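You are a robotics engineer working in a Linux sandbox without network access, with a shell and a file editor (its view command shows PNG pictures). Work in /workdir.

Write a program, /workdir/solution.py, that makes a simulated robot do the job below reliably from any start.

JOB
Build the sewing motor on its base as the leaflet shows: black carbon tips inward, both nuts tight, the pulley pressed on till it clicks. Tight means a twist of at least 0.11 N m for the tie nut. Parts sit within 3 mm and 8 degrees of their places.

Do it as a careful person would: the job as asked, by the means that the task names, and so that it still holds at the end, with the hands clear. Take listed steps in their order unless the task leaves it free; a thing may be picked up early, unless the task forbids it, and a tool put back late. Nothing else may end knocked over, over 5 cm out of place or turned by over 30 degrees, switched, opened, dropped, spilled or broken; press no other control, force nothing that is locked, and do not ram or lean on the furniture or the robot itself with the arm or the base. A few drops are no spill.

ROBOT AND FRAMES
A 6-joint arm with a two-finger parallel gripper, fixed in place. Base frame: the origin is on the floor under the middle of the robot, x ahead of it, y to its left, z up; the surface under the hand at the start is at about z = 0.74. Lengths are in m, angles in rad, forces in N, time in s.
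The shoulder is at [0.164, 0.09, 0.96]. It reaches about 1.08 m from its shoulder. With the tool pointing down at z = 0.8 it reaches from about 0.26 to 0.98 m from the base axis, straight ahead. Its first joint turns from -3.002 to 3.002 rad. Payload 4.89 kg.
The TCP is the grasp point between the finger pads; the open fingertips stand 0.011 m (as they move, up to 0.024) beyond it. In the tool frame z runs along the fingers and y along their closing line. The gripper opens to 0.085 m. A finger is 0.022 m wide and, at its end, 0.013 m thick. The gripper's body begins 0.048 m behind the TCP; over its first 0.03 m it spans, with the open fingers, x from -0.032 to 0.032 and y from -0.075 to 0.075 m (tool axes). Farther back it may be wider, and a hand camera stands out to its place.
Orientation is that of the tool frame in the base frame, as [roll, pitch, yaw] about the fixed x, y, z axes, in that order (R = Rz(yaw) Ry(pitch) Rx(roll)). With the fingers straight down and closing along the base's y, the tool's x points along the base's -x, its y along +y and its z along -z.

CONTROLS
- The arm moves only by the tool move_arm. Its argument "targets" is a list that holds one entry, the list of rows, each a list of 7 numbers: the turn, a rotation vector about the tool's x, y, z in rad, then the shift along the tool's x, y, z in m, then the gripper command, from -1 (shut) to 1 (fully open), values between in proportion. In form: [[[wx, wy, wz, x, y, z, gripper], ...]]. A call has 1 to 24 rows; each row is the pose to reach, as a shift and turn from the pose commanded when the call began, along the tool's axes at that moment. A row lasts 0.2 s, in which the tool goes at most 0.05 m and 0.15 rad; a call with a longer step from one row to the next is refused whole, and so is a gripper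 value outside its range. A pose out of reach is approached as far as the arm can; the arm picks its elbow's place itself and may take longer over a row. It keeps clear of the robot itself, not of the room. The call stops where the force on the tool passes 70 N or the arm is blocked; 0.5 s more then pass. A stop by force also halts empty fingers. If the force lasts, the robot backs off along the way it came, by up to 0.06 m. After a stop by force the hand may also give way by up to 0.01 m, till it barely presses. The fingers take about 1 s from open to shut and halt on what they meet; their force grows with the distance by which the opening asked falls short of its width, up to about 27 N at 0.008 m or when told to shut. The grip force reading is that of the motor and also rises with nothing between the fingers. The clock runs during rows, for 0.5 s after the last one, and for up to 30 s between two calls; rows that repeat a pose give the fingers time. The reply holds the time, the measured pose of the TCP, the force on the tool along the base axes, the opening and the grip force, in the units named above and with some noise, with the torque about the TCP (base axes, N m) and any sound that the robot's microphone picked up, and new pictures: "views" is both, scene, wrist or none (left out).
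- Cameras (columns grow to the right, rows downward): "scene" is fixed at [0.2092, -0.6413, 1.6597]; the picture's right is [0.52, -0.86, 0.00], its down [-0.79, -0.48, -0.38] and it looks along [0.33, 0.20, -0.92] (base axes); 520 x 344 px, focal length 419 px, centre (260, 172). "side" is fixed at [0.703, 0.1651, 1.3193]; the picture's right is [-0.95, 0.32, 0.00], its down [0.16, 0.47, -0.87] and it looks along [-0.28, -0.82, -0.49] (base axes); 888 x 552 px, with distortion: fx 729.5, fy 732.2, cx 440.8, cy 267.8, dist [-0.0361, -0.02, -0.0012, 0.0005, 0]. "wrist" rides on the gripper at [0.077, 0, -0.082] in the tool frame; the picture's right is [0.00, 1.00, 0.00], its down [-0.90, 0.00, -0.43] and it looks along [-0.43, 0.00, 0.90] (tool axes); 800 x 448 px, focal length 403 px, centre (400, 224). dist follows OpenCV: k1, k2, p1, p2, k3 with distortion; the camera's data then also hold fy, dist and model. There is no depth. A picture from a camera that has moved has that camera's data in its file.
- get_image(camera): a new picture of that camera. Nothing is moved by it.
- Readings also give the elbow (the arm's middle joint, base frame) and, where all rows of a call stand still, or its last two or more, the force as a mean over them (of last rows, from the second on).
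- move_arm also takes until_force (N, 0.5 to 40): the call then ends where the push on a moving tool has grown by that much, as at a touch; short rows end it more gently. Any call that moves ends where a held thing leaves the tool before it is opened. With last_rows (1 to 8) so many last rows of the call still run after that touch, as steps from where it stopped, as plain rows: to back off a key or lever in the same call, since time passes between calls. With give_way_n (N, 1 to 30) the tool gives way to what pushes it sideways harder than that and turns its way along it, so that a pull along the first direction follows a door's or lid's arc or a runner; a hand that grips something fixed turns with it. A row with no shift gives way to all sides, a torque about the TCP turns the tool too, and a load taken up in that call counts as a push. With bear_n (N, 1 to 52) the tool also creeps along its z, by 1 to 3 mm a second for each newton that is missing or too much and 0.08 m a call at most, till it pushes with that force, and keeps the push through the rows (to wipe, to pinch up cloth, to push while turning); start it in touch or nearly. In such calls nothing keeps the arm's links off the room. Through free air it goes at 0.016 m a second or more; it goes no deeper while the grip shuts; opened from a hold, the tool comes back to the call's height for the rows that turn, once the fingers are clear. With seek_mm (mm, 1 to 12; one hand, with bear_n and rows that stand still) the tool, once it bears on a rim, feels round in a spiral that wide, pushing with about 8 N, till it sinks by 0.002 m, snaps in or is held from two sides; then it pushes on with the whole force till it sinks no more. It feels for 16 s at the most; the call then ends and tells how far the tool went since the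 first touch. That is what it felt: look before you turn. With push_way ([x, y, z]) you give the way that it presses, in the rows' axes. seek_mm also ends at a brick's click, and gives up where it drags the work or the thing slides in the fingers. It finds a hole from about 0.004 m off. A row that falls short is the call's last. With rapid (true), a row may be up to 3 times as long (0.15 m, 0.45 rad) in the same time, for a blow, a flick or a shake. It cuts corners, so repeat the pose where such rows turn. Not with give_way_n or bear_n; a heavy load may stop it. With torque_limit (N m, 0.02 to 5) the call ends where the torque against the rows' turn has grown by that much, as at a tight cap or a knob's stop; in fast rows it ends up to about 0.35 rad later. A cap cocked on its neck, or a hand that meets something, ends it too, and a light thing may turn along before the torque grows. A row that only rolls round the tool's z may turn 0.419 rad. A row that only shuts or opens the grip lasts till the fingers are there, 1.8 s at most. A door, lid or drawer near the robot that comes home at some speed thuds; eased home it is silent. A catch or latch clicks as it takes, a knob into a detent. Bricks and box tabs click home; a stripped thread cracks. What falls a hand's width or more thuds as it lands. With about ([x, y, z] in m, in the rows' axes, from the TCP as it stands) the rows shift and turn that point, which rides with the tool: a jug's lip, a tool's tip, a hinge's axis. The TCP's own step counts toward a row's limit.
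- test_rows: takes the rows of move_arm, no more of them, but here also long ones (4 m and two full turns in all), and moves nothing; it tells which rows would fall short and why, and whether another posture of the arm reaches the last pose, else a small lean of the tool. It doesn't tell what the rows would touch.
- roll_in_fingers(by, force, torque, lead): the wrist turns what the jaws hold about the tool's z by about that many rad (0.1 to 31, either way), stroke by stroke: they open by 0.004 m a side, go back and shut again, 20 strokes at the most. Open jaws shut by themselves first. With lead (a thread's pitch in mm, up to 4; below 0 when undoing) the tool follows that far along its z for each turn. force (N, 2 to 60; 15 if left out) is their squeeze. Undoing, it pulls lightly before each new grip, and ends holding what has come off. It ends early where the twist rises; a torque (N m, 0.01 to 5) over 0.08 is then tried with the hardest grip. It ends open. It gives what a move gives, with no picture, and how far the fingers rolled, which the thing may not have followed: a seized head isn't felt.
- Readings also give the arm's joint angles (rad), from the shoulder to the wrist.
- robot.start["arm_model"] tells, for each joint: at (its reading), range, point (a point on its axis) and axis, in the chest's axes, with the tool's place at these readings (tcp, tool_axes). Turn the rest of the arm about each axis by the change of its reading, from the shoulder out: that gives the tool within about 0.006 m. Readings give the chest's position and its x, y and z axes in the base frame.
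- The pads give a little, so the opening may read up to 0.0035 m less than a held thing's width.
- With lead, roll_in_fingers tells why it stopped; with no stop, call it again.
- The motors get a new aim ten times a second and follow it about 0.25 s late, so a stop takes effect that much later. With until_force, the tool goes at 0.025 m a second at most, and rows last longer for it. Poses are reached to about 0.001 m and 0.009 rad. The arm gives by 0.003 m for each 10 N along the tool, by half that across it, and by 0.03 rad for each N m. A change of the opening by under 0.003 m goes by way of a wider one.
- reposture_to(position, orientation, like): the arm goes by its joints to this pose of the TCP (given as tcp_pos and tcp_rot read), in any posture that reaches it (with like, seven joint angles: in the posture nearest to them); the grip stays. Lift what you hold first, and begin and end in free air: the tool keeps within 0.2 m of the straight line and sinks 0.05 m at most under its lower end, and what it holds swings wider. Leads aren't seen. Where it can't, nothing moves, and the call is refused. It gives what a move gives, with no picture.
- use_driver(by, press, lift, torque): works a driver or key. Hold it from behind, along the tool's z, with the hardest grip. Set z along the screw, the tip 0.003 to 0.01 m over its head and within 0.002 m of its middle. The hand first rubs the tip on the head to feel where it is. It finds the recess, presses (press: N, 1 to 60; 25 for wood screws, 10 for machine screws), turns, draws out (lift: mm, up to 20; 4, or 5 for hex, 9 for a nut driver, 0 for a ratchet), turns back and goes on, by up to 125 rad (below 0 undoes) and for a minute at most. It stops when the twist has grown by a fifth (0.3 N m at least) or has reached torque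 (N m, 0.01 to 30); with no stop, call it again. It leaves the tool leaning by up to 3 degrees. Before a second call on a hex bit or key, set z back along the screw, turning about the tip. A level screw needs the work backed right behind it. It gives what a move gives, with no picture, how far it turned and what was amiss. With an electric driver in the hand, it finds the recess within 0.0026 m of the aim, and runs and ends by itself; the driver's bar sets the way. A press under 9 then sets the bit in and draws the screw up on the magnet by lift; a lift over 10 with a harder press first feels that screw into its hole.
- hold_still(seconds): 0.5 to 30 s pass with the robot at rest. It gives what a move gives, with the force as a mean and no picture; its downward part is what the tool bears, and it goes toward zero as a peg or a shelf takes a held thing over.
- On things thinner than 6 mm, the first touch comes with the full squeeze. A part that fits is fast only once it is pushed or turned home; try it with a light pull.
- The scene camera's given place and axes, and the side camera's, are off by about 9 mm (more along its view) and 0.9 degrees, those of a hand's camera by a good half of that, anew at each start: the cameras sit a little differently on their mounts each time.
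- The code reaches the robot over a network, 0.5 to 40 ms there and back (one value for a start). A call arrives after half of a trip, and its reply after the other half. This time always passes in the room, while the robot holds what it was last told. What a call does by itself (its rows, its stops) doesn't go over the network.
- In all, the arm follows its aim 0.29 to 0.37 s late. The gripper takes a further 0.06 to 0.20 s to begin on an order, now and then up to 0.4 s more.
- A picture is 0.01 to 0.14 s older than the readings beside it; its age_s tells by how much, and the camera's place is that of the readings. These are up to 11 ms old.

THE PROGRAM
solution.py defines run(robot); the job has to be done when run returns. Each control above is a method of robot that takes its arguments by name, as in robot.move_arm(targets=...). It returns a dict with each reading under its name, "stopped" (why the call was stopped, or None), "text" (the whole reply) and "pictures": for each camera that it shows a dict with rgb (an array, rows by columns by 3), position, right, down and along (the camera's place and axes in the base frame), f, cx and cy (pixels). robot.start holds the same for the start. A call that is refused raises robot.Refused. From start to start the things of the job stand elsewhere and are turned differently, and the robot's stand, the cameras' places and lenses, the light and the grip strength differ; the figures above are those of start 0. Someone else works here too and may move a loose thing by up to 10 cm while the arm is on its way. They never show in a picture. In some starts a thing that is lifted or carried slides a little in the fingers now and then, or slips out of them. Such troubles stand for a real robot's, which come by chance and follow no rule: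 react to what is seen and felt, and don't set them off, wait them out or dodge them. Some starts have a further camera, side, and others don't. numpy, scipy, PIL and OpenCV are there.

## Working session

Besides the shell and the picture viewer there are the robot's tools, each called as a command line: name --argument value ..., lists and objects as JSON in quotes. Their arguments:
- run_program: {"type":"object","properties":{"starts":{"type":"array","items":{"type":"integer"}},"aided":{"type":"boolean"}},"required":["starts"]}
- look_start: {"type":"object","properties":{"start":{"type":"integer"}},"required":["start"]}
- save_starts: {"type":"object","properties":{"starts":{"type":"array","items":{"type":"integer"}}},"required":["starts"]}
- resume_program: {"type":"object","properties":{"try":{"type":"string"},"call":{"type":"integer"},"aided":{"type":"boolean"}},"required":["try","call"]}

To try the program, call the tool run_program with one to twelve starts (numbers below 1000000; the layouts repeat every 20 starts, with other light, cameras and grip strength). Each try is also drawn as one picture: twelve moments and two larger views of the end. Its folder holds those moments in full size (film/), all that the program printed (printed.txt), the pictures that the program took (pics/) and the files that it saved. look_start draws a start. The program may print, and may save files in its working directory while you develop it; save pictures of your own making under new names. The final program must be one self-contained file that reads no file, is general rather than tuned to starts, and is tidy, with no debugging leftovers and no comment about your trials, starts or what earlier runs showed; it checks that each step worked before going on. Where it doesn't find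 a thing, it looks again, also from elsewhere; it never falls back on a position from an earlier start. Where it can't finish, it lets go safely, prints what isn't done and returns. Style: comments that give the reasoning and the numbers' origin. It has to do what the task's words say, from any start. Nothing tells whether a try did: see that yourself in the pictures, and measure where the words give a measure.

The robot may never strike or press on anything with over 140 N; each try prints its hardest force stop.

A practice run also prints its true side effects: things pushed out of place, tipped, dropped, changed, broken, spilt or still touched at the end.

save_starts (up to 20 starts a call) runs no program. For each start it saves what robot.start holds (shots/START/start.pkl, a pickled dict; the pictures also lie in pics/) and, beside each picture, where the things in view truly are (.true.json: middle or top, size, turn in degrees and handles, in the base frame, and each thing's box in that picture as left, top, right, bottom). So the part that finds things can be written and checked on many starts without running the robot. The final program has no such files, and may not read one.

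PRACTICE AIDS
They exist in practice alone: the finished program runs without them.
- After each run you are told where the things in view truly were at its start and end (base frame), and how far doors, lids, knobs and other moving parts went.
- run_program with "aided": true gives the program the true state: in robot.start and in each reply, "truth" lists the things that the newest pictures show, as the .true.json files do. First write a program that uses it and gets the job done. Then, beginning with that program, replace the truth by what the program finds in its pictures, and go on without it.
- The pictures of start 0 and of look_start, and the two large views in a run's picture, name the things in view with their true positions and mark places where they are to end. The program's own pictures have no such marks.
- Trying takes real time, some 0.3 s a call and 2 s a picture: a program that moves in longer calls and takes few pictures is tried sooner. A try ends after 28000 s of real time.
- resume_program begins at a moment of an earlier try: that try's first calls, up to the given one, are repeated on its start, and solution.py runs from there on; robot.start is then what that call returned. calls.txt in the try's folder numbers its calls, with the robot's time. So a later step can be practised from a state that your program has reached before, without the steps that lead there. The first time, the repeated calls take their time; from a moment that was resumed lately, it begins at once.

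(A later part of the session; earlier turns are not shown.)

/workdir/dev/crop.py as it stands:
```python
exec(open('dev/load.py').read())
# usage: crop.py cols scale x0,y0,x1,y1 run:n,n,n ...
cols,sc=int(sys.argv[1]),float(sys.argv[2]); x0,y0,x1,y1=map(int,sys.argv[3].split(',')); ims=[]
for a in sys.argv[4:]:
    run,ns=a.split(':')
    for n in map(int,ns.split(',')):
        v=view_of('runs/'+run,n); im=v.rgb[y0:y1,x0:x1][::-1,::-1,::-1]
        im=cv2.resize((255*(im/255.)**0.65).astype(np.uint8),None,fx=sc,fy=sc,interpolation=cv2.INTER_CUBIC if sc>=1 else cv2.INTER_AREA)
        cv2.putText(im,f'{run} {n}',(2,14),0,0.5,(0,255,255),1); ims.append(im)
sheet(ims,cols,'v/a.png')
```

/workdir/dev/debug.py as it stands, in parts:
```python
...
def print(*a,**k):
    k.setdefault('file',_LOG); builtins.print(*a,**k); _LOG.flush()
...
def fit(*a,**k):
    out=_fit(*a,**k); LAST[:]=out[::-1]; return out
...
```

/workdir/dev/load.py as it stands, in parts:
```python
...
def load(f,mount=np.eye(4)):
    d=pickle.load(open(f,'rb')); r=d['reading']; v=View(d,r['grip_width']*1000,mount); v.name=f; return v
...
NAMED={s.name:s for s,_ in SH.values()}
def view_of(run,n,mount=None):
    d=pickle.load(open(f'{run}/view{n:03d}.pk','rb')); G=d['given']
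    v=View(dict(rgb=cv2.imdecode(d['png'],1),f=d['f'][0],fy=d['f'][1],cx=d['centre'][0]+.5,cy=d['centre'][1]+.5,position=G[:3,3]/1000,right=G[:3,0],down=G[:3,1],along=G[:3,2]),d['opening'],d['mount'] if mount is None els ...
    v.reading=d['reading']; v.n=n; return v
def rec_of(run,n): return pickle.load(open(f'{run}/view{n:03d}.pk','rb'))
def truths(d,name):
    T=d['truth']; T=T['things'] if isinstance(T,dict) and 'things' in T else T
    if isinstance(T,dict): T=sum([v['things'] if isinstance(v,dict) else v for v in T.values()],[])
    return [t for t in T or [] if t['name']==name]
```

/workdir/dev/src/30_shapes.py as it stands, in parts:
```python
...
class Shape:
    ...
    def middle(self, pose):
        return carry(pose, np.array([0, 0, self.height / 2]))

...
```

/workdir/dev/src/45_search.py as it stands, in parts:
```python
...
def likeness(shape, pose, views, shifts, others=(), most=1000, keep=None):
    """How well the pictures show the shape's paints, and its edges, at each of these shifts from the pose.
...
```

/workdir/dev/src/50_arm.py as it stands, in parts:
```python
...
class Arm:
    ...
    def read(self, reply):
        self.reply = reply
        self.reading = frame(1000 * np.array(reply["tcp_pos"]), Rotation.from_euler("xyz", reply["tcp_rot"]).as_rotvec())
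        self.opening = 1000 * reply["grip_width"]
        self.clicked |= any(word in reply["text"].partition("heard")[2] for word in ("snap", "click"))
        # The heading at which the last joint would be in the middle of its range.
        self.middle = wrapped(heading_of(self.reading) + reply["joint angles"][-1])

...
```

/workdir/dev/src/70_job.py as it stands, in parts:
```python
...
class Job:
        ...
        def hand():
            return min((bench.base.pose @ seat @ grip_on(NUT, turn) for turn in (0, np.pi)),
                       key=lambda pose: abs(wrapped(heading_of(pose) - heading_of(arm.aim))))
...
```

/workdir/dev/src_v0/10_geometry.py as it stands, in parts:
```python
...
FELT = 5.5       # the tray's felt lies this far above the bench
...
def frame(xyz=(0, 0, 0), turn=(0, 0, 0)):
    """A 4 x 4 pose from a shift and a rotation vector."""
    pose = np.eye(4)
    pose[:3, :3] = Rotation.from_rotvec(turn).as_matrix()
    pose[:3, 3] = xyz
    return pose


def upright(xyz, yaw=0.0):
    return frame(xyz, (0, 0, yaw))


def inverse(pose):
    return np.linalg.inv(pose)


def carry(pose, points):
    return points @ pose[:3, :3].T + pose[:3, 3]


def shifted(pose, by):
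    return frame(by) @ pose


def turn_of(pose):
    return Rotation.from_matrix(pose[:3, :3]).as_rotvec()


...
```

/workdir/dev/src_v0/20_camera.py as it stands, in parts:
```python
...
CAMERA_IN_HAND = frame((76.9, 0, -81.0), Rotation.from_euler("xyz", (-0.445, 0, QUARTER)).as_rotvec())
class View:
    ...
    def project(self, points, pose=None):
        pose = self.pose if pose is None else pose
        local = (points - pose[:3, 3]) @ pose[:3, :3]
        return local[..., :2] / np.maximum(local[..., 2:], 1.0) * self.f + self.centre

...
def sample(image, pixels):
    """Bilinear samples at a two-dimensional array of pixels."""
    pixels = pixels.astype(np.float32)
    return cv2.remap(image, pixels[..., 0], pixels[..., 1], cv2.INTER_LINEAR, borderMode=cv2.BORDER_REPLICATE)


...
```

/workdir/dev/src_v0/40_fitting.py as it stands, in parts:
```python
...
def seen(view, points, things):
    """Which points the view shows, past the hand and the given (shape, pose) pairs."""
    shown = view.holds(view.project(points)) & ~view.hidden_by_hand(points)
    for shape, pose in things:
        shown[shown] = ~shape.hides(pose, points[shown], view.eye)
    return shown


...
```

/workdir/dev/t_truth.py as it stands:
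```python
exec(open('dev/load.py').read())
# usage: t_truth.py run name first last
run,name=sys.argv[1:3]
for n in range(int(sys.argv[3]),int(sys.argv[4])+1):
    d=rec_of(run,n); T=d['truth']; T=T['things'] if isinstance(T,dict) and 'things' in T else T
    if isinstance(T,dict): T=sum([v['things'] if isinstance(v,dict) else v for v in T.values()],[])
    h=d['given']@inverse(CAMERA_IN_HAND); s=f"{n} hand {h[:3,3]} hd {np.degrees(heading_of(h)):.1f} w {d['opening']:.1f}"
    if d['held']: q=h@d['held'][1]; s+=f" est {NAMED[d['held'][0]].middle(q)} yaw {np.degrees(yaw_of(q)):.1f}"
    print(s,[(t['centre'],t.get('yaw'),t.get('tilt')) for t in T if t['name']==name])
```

View /workdir/v/a.png

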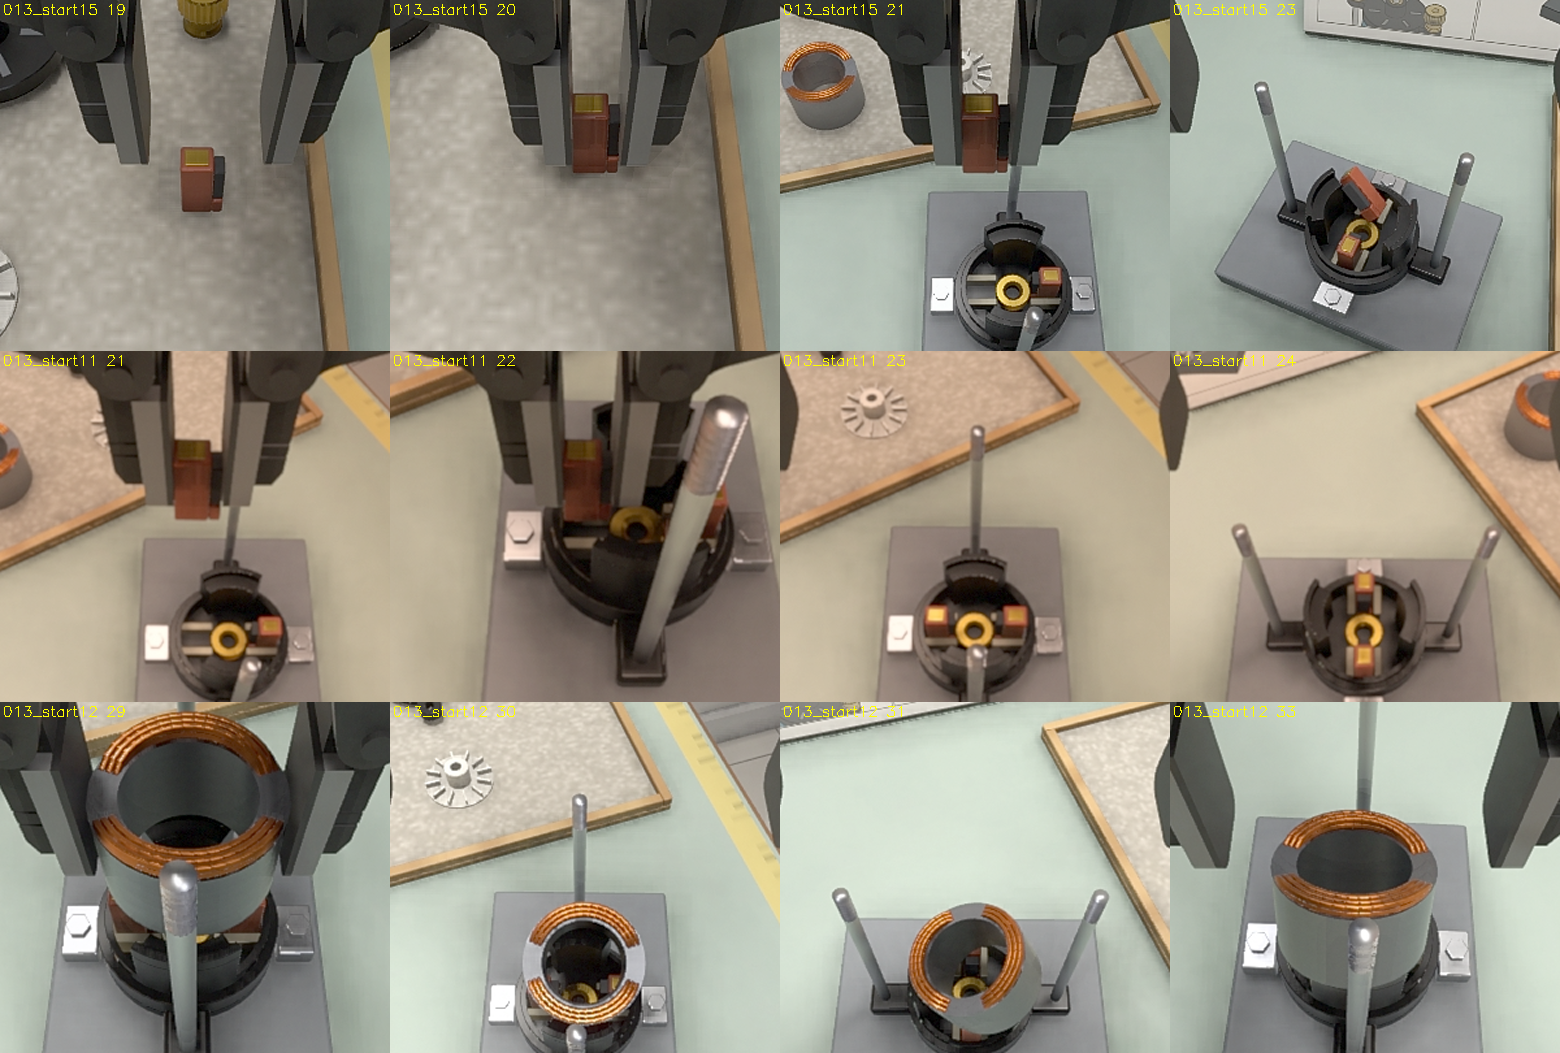

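```bash
cd /workdir && cat > dev/t_slides.py <<'EOF'
exec(open('dev/load.py').read())
for run in sorted(glob.glob(sys.argv[1])):
    out=[]; cnt=0
    for f in sorted(glob.glob(run+'/view*.pk')):
        d=pickle.load(open(f,'rb'))
        if not d['held']: continue
        S=NAMED[d['held'][0]]; h=d['given']@inverse(CAMERA_IN_HAND); q=h@d['held'][1]; T=truths(d,S.name); cnt+=1
        if not T: continue
        t=min(T,key=lambda t:np.linalg.norm(1000*np.array(t['centre'])-S.middle(q))); e=(1000*np.array(t['centre'])-S.middle(q))@h[:3,:3]
        if np.abs(e).max()>1.6 or t['tilt']>1: out.append(f"{f[-6:-3]} {S.name} {e} tilt {t['tilt']} w {d['opening']:.1f}")
    print(run,cnt,[l.split('F ')[1].split()[0] for l in open(run+'/log.txt') if 'take ==' in l][:1],*out,sep='\n   ' if out else ' ')
EOF
python dev/t_slides.py 'runs/013_*'; python dev/t_truth.py runs/013_start16 armature 35 45 | cut -c1-150; python dev/t_truth.py runs/013_start5 "tie nut" 75 79 | cut -c1-200; python dev/crop.py 2 1 0,0,800,448 013_start5:77,78 013_start11:5,6
```

```text
runs/013_start10
   12
   ['42.9']
   036 armature [-0.05 -0.27  2.44] tilt 0 w 5.7
runs/013_start11
   6
   ['23.7']
   020 carbon brush [ 0.48  0.24 -1.77] tilt 0 w 13.0
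runs/013_start12 9 ['20.6']
runs/013_start13
   24
   ['23.9']
   070 tie nut [-0.38  0.26 -1.78] tilt 0 w 17.9
runs/013_start14
   25
   ['41.1']
   071 tie nut [ 0.03 -0.55 -2.24] tilt 0 w 18.0
runs/013_start15 5 ['28.1']
runs/013_start16
   29
   ['34.5']
   013 carbon brush [ 0.11 -1.17 -1.62] tilt 1 w 12.8
   015 carbon brush [ 0.09  0.89 -1.99] tilt 1 w 12.5
   020 carbon brush [-0.45 -0.83 -1.9 ] tilt 0 w 12.6
   035 armature [-0.17 -1.21  2.93] tilt 0 w 5.3
   036 armature [ 0.58 -0.64  3.19] tilt 0 w 5.3
   041 armature [ 1.85 -1.26  1.25] tilt 0 w 5.6
   042 armature [ 1.58 -0.46  0.6 ] tilt 2 w 5.6
   043 armature [ 1.35 -0.67  0.61] tilt 2 w 5.6
   054 motor fan [-0.41 -0.74 -1.71] tilt 0 w 13.7
   072 tie nut [-0.2  -0.76 -1.69] tilt 0 w 17.4
   073 tie nut [-0.25 -0.74 -1.63] tilt 0 w 17.4
   078 tie nut [-0.23 -0.49 -1.72] tilt 0 w 17.7
   079 tie nut [-0.12 -0.48 -2.74] tilt 0 w 17.4
runs/013_start5
   23
   ['32.0']
   028 field ring [-0.13 -0.43  2.25] tilt 0 w 44.2
   029 field ring [ 0.54 -0.23  2.47] tilt 0 w 44.2
   070 tie nut [-0.03  0.56 -1.65] tilt 0 w 17.7
runs/013_start6 24 ['40.4']
runs/013_start7 24 ['37.4']
runs/013_start8 24 ['42.7']
runs/013_start9
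   24
   ['36.5']
   054 end cover [0.17 0.23 2.38] tilt 0 w 17.2
35 hand [ 607.99 -410.96  986.41] hd -122.3 w 5.3 est [ 608.11 -410.51  931.93] yaw 57.7 [([0.607, -0.41, 0.929], 44.0, 0)]
36 hand [ 608.1  -411.77  931.68] hd -122.3 w 5.3 est [ 608.24 -411.81  877.2 ] yaw 57.7 [([0.608, -0.411, 0.874], 44.0, 0)]
37 hand [ 607.4  -411.51  904.48] hd -121.6 w 85.1 [([0.607, -0.41, 0.814], 43.0, 0)]
38 hand [ 607.08 -411.11  904.27] hd -31.8 w 85.1 [([0.607, -0.41, 0.814], 43.0, 0)]
39 hand [ 607.6  -410.28  904.26] hd -121.9 w 21.8 [([0.607, -0.41, 0.814], 43.0, 0)]
40 hand [ 607.51 -410.14  903.32] hd -121.9 w 21.8 [([0.607, -0.41, 0.814], 43.0, 0)]
41 hand [ 608.37 -410.49  870.6 ] hd -118.4 w 5.6 est [ 607.26 -412.17  815.32] yaw 61.6 [([0.607, -0.41, 0.814], 43.0, 0)]
42 hand [ 607.47 -410.7   987.92] hd -122.1 w 5.6 est [ 607.55 -410.58  932.61] yaw 57.9 [([0.608, -0.409, 0.932], 39.0, 2)]
43 hand [ 608.78 -411.62  931.93] hd -122.1 w 5.6 est [ 608.85 -411.5   876.62] yaw 57.9 [([0.609, -0.41, 0.876], 39.0, 2)]
44 hand [ 608.23 -409.81  904.54] hd -122.3 w 85.2 [([0.608, -0.411, 0.814], 44.0, 0)]
45 hand [ 608.33 -410.71  904.24] hd -32.1 w 85.2 [([0.608, -0.411, 0.814], 44.0, 0)]
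75 hand [ 309.7  -585.82  795.01] hd 26.5 w 34.1 [([0.626, -0.351, 0.857], 42.0, 0), ([0.309, -0.584, 0.754], 44.0, 0)]
76 hand [ 309.17 -584.78  777.2 ] hd 26.5 w 17.8 est [ 309.35 -584.71  753.68] yaw 26.5 [([0.626, -0.351, 0.857], 42.0, 0), ([0.309, -0.585, 0.755], 43.0, 1)]
77 hand [ 336.15 -552.92  911.45] hd -130.9 w 85.2 [([0.626, -0.351, 0.857], 42.0, 0), ([0.303, -0.558, 0.754], 16.0, 180)]
78 hand [ 287.66 -546.79  910.69] hd -62.3 w 85.2 [([0.626, -0.351, 0.857], 42.0, 0), ([0.303, -0.558, 0.754], 16.0, 180)]
79 hand [ 264.2  -590.08  911.02] hd 6.8 w 85.2 [([0.626, -0.351, 0.857], 42.0, 0), ([0.303, -0.558, 0.754], 16.0, 180)]
```

View /workdir/v/a.png

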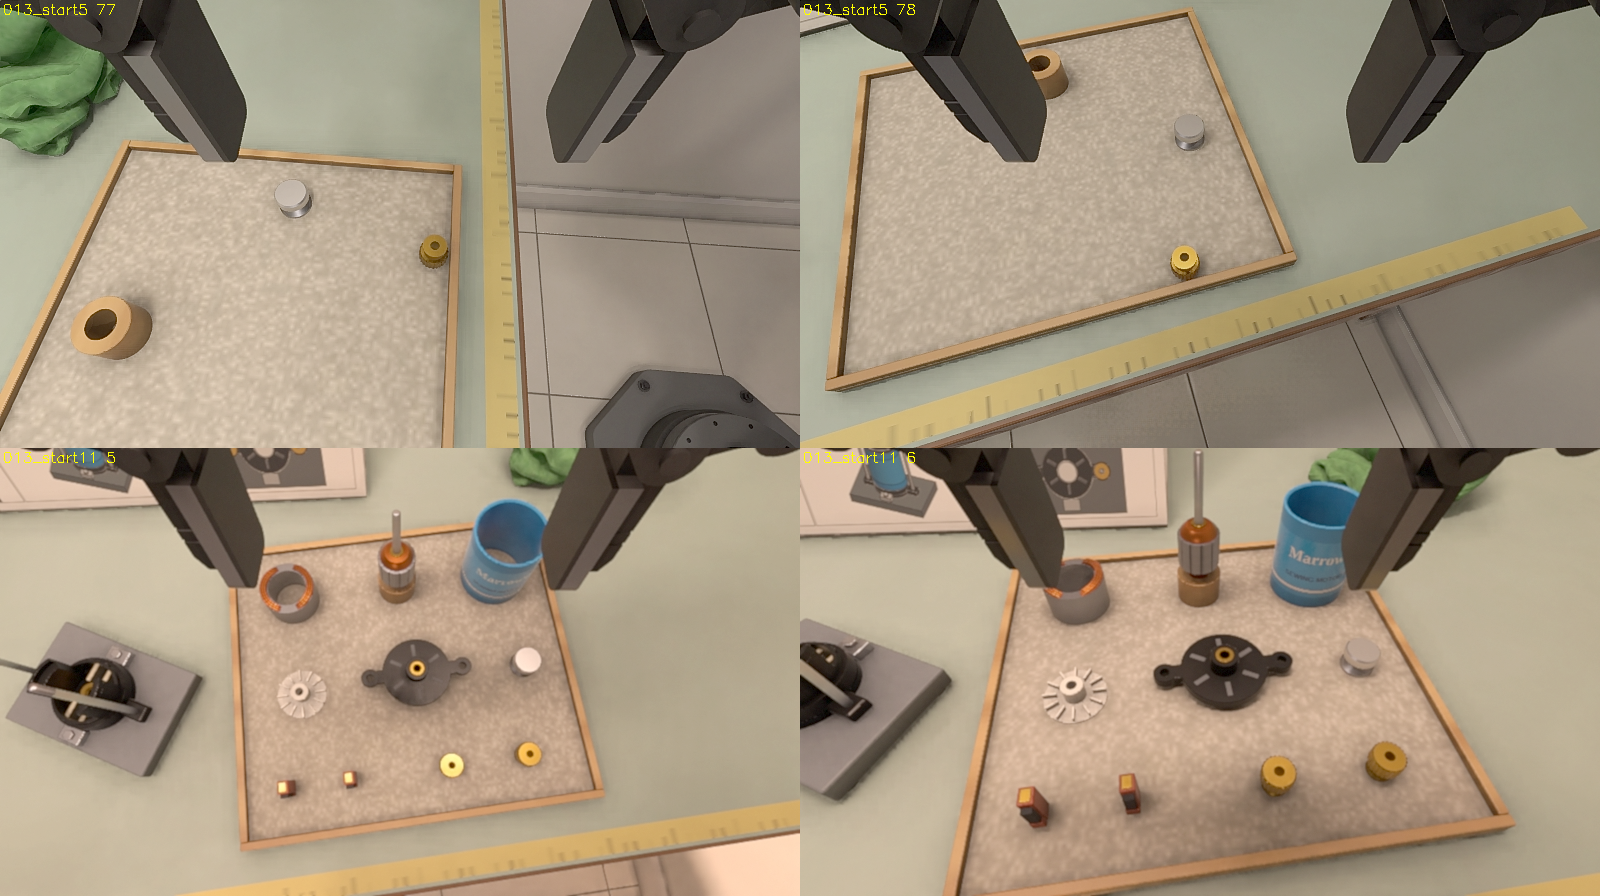

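```bash
cd /workdir && cat > dev/t_wb.py <<'EOF'
exec(open('dev/load.py').read())
for run in sorted(glob.glob('runs/013_*')):
    tray=[p for n,th,l,_ in pickle.load(open(run+'/notes.pk','rb'))[:1] for a,p in th]
    T=truths(rec_of(run,5),'motor parts tray')[0]; tray=upright((*(1000*np.array(T['centre'][:2])),740),np.radians(T['yaw']))
    g=np.array([(x,y,FELT) for x in range(-120,121,10) for y in range(-105,106,10)],float); felt=[]; fing=[]
    for n in (1,3,4,5,6,7,8,11,25):
      try:
        v=view_of(run,n); P=carry(tray,g); P=P[seen(v,P,[])]; felt.append(np.median(sample(v.rgb,v.project(P)[None])[0],axis=0))
        h=v.opening/2; F=carry(v.hand,np.array([(x,s*h,z) for x in (-6,-3,0,3,6) for z in (-15,-10,-5,0,5) for s in (1,-1)],float)); fing.append(np.median(sample(v.rgb,v.project(F)[None])[0],axis=0))
      except FileNotFoundError: pass
    felt=np.array(felt); fing=np.array(fing); r=lambda a:(a/a[:,1:2])[:,[0,2]]
    print(run[9:],'felt',felt[1:7].mean(0).round(),'G by view',felt[:,1],r(felt).mean(0),r(felt).std(0).round(3),'fing',fing[:7].mean(0).round(),r(fing[:7]).mean(0))
EOF
python dev/t_wb.py
```

```text
start10 felt [187. 170. 147.] G by view [175.  166.  193.  163.  177.  165.  153.5 184.  150. ] [1.1  0.86] [0.01 0.01] fing [44. 42. 36.] [1.05 0.86]
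start11 felt [166. 129. 100.] G by view [139. 126. 134. 129. 131. 135. 118. 139. 142.] [1.29 0.78] [0.01 0.  ] fing [40. 31. 24.] [1.28 0.76]
start12 felt [168. 157. 139.] G by view [208. 145. 165. 161. 176. 154. 141. 168. 139.] [1.07 0.88] [0.   0.01] fing [42. 41. 36.] [1.02 0.89]
start13 felt [143. 128. 112.] G by view [157. 125. 137. 129. 130. 124. 126. 132. 113.] [1.11 0.87] [0.01 0.01] fing [36. 34. 29.] [1.08 0.87]
start14 felt [158. 144. 124.] G by view [147.  134.  148.  146.  160.  143.  133.  159.  122.5] [1.1  0.86] [0.01 0.01] fing [42. 39. 33.] [1.07 0.85]
start15 felt [131. 124. 110.] G by view [158.  112.  127.  140.  121.5 118.  124.  136.5] [1.05 0.89] [0.   0.01] fing [29. 29. 26.] [1.01 0.9 ]
start16 felt [166. 148. 121.] G by view [170.  132.  162.  141.  152.5 152.  148.  166.  134. ] [1.12 0.82] [0.01 0.01] fing [42. 40. 33.] [1.07 0.84]
start5 felt [144. 124. 102.] G by view [139.  125.  127.  122.5 131.  127.  114.  138.  105. ] [1.15 0.82] [0.01 0.01] fing [36. 32. 26.] [1.11 0.81]
start6 felt [150. 124.  97.] G by view [144.  107.  140.  125.  129.  123.5 120.  129.  109. ] [1.21 0.78] [0.01 0.01] fing [38. 32. 25.] [1.18 0.77]
start7 felt [165. 146. 124.] G by view [176.  133.  155.  156.5 157.  134.5 137.  144.  134. ] [1.14 0.85] [0.01 0.01] fing [43. 40. 35.] [1.08 0.87]
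start8 felt [142. 125. 102.] G by view [136.  113.  125.  127.  135.  130.5 118.  140.  117. ] [1.13 0.82] [0.01 0.01] fing [32. 30. 24.] [1.08 0.8 ]
start9 felt [170. 154. 133.] G by view [175.5 145.  160.  141.  171.  154.  155.5 196.  149. ] [1.1  0.86] [0.   0.01] fing [41. 38. 33.] [1.07 0.85]
```

```bash
cd /workdir && cat > dev/t_slide2.py <<'EOF'
exec(open('dev/load.py').read())
res={}
for run in sorted(glob.glob('runs/013_*')):
    for f in sorted(glob.glob(run+'/view*.pk')):
        d=pickle.load(open(f,'rb'))
        if not d['held']: continue
        n=int(f[-6:-3]); v=view_of(run,n); S=NAMED[d['held'][0]]; q=v.hand@d['held'][1]; T=truths(d,S.name)
        if not T: continue
        t=min(T,key=lambda t:np.linalg.norm(1000*np.array(t['centre'])-S.middle(q))); e=(S.middle(q)-1000*np.array(t['centre']))[2]
        O=[(NAMED[a],p) for a,p in d['things']]
        dz=np.arange(-3,9.01,0.25); sc=likeness(S,q,[v],np.outer(dz,(0,0,-1)),O); k=np.argmax(sc[1]); far=np.abs(dz-dz[k])>1.2
        p,s=fit(S,shifted(q,(0,0,-dz[k])),[v],(0.1,0.3,1,1e-5,1e-5,1e-5),O,frame(turn=turn_of(v.hand)),reaches=(2,1.2,1.2))
        res.setdefault(S.name,[]).append((run[14:],n,round(e,1),round(q[2,3]-p[2,3],1),round(float(sc[1,k]),2),round(float(sc[1,far].max()),2),round(s,2)))
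for k,r in res.items():
    a=np.array([x[2:] for x in r],float); d=a[:,1]-a[:,0]; print(k,len(r),'err mean %.2f sd %.2f'%(d.mean(),d.std()),'peak',np.percentile(a[:,2],[0,50]),'margin',np.percentile(a[:,2]-a[:,3],[0,10,50]),'sup',np.percentile(a[:,4],[0,50]))
    print('    ',[(x[0],x[1],float(x[2]),float(x[3])) for x,e in zip(r,d) if abs(e-np.median(d))>1.1 or x[2]>1.5])
EOF
python dev/t_slide2.py
```

```text
carbon brush 71 err mean 0.74 sd 0.47 peak [0.5  0.71] margin [0.03 0.04 0.06] sup [0.34 0.53]
     [('14', 15, 1.4, 0.4)]
field ring 32 err mean 1.36 sd 0.75 peak [0.65 0.72] margin [0.02 0.02 0.03] sup [0.39 0.5 ]
     [('10', 29, -0.4, 2.5), ('12', 27, -1.2, -1.0), ('12', 29, -1.1, -0.8), ('14', 28, 1.1, 1.4), ('14', 29, 1.0, 1.3), ('5', 28, 2.3, 5.1), ('5', 29, 2.5, 4.1)]
armature 32 err mean 0.98 sd 0.95 peak [0.67 0.75] margin [0.   0.01 0.02] sup [0.52 0.6 ]
     [('10', 36, 2.4, 3.3), ('13', 35, -1.4, 0.8), ('16', 35, 2.9, 3.7), ('16', 36, 3.2, 3.7), ('16', 41, 1.3, 4.2), ('16', 42, 0.6, 4.1), ('16', 43, 0.6, 4.1), ('16', 48, 1.1, 0.7), ('16', 49, 1.1, 0.7)]
motor fan 16 err mean 0.82 sd 0.49 peak [0.62 0.72] margin [0.05 0.06 0.1 ] sup [0.42 0.53]
     []
motor shell 16 err mean 0.57 sd 0.42 peak [0.59 0.68] margin [0.08 0.09 0.13] sup [0.4  0.58]
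     []
end cover 17 err mean 0.58 sd 0.52 peak [0.81 0.88] margin [0.05 0.06 0.09] sup [0.61 0.75]
     [('9', 54, 2.4, 2.3)]
tie nut 31 err mean 0.77 sd 0.57 peak [0.6  0.71] margin [0.04 0.05 0.08] sup [0.44 0.55]
     []
belt pulley 14 err mean 0.73 sd 0.28 peak [0.67 0.78] margin [0.05 0.05 0.09] sup [0.47 0.65]
     []
```

```bash
cd /workdir && cat > dev/t_env.py <<'EOF'
exec(open('dev/load.py').read())
s=pickle.load(open('shots/0/start.pkl','rb')); m=s['arm_model']; print({k:v for k,v in m.items() if k!='joints'} if isinstance(m,dict) else '')
for j in (m['joints'] if isinstance(m,dict) and 'joints' in m else []): print(j)
for k in range(20):
    T={}
    for f in glob.glob(f'shots/{k}/pics/*.true.json'):
        for t in json.load(open(f))['things']: T[t['name']]=t
    t=T['motor parts tray']; p=upright((t['centre'][0]*1000,t['centre'][1]*1000,740),np.radians(t['yaw'])); a=carry(inverse(p),1000*np.array(T['armature']['centre']))
    if a[1]<0: p=p@upright((0,0,0),np.pi)
    print(k,[(n[:8],carry(inverse(p),1000*np.array(t['centre']))[:2].round().tolist(),[int(1000*x) for x in t['size']],t.get('yaw')) for n,t in T.items() if n=='motor base' or not any(w in n for w in ('motor','brush','ring','armature','cover','nut','pulley'))])
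EOF
python dev/t_env.py | cut -c1-330
```

```text
{'at': [-0.85713, 0.03438, 0.0, 1.91812, 1.9525, 1.5708, -0.85713], 'range': [[-2.96706, 2.96706], [-1.65806, 1.95477], [0.0, 0.0], [0.03491, 2.86234], [-1.15192, 4.76475], [-2.96706, 2.96706], [-3.05433, 3.05433]], 'point': [[0.06, 0.0, 0.0], [0.1643, 0.0903, 0.0], [0.1643, 0.0903, 0.0], [0.0749, -0.0065, 0.4247], [0.313, -0.28
0 [('motor ba', [-255.0, 42.0], [124, 88, 116], -122.0)]
1 [('motor ba', [-248.0, 15.0], [124, 88, 116], -155.0)]
2 [('motor ba', [-240.0, -27.0], [124, 88, 116], -133.0)]
3 [('motor ba', [-246.0, -11.0], [124, 88, 116], -127.0)]Traceback (most recent call last):
  File "/workdir/dev/t_env.py", line 8, in <module>
    t=T['motor parts tray']; p=upright((t['centre'][0]*1000,t['centre'][1]*1000,740),np.radians(t['yaw'])); a=carry(inverse(p),1000*np.array(T['armature']['centre']))
      ~^^^^^^^^^^^^^^^^^^^^
KeyError: 'motor parts tray'
```

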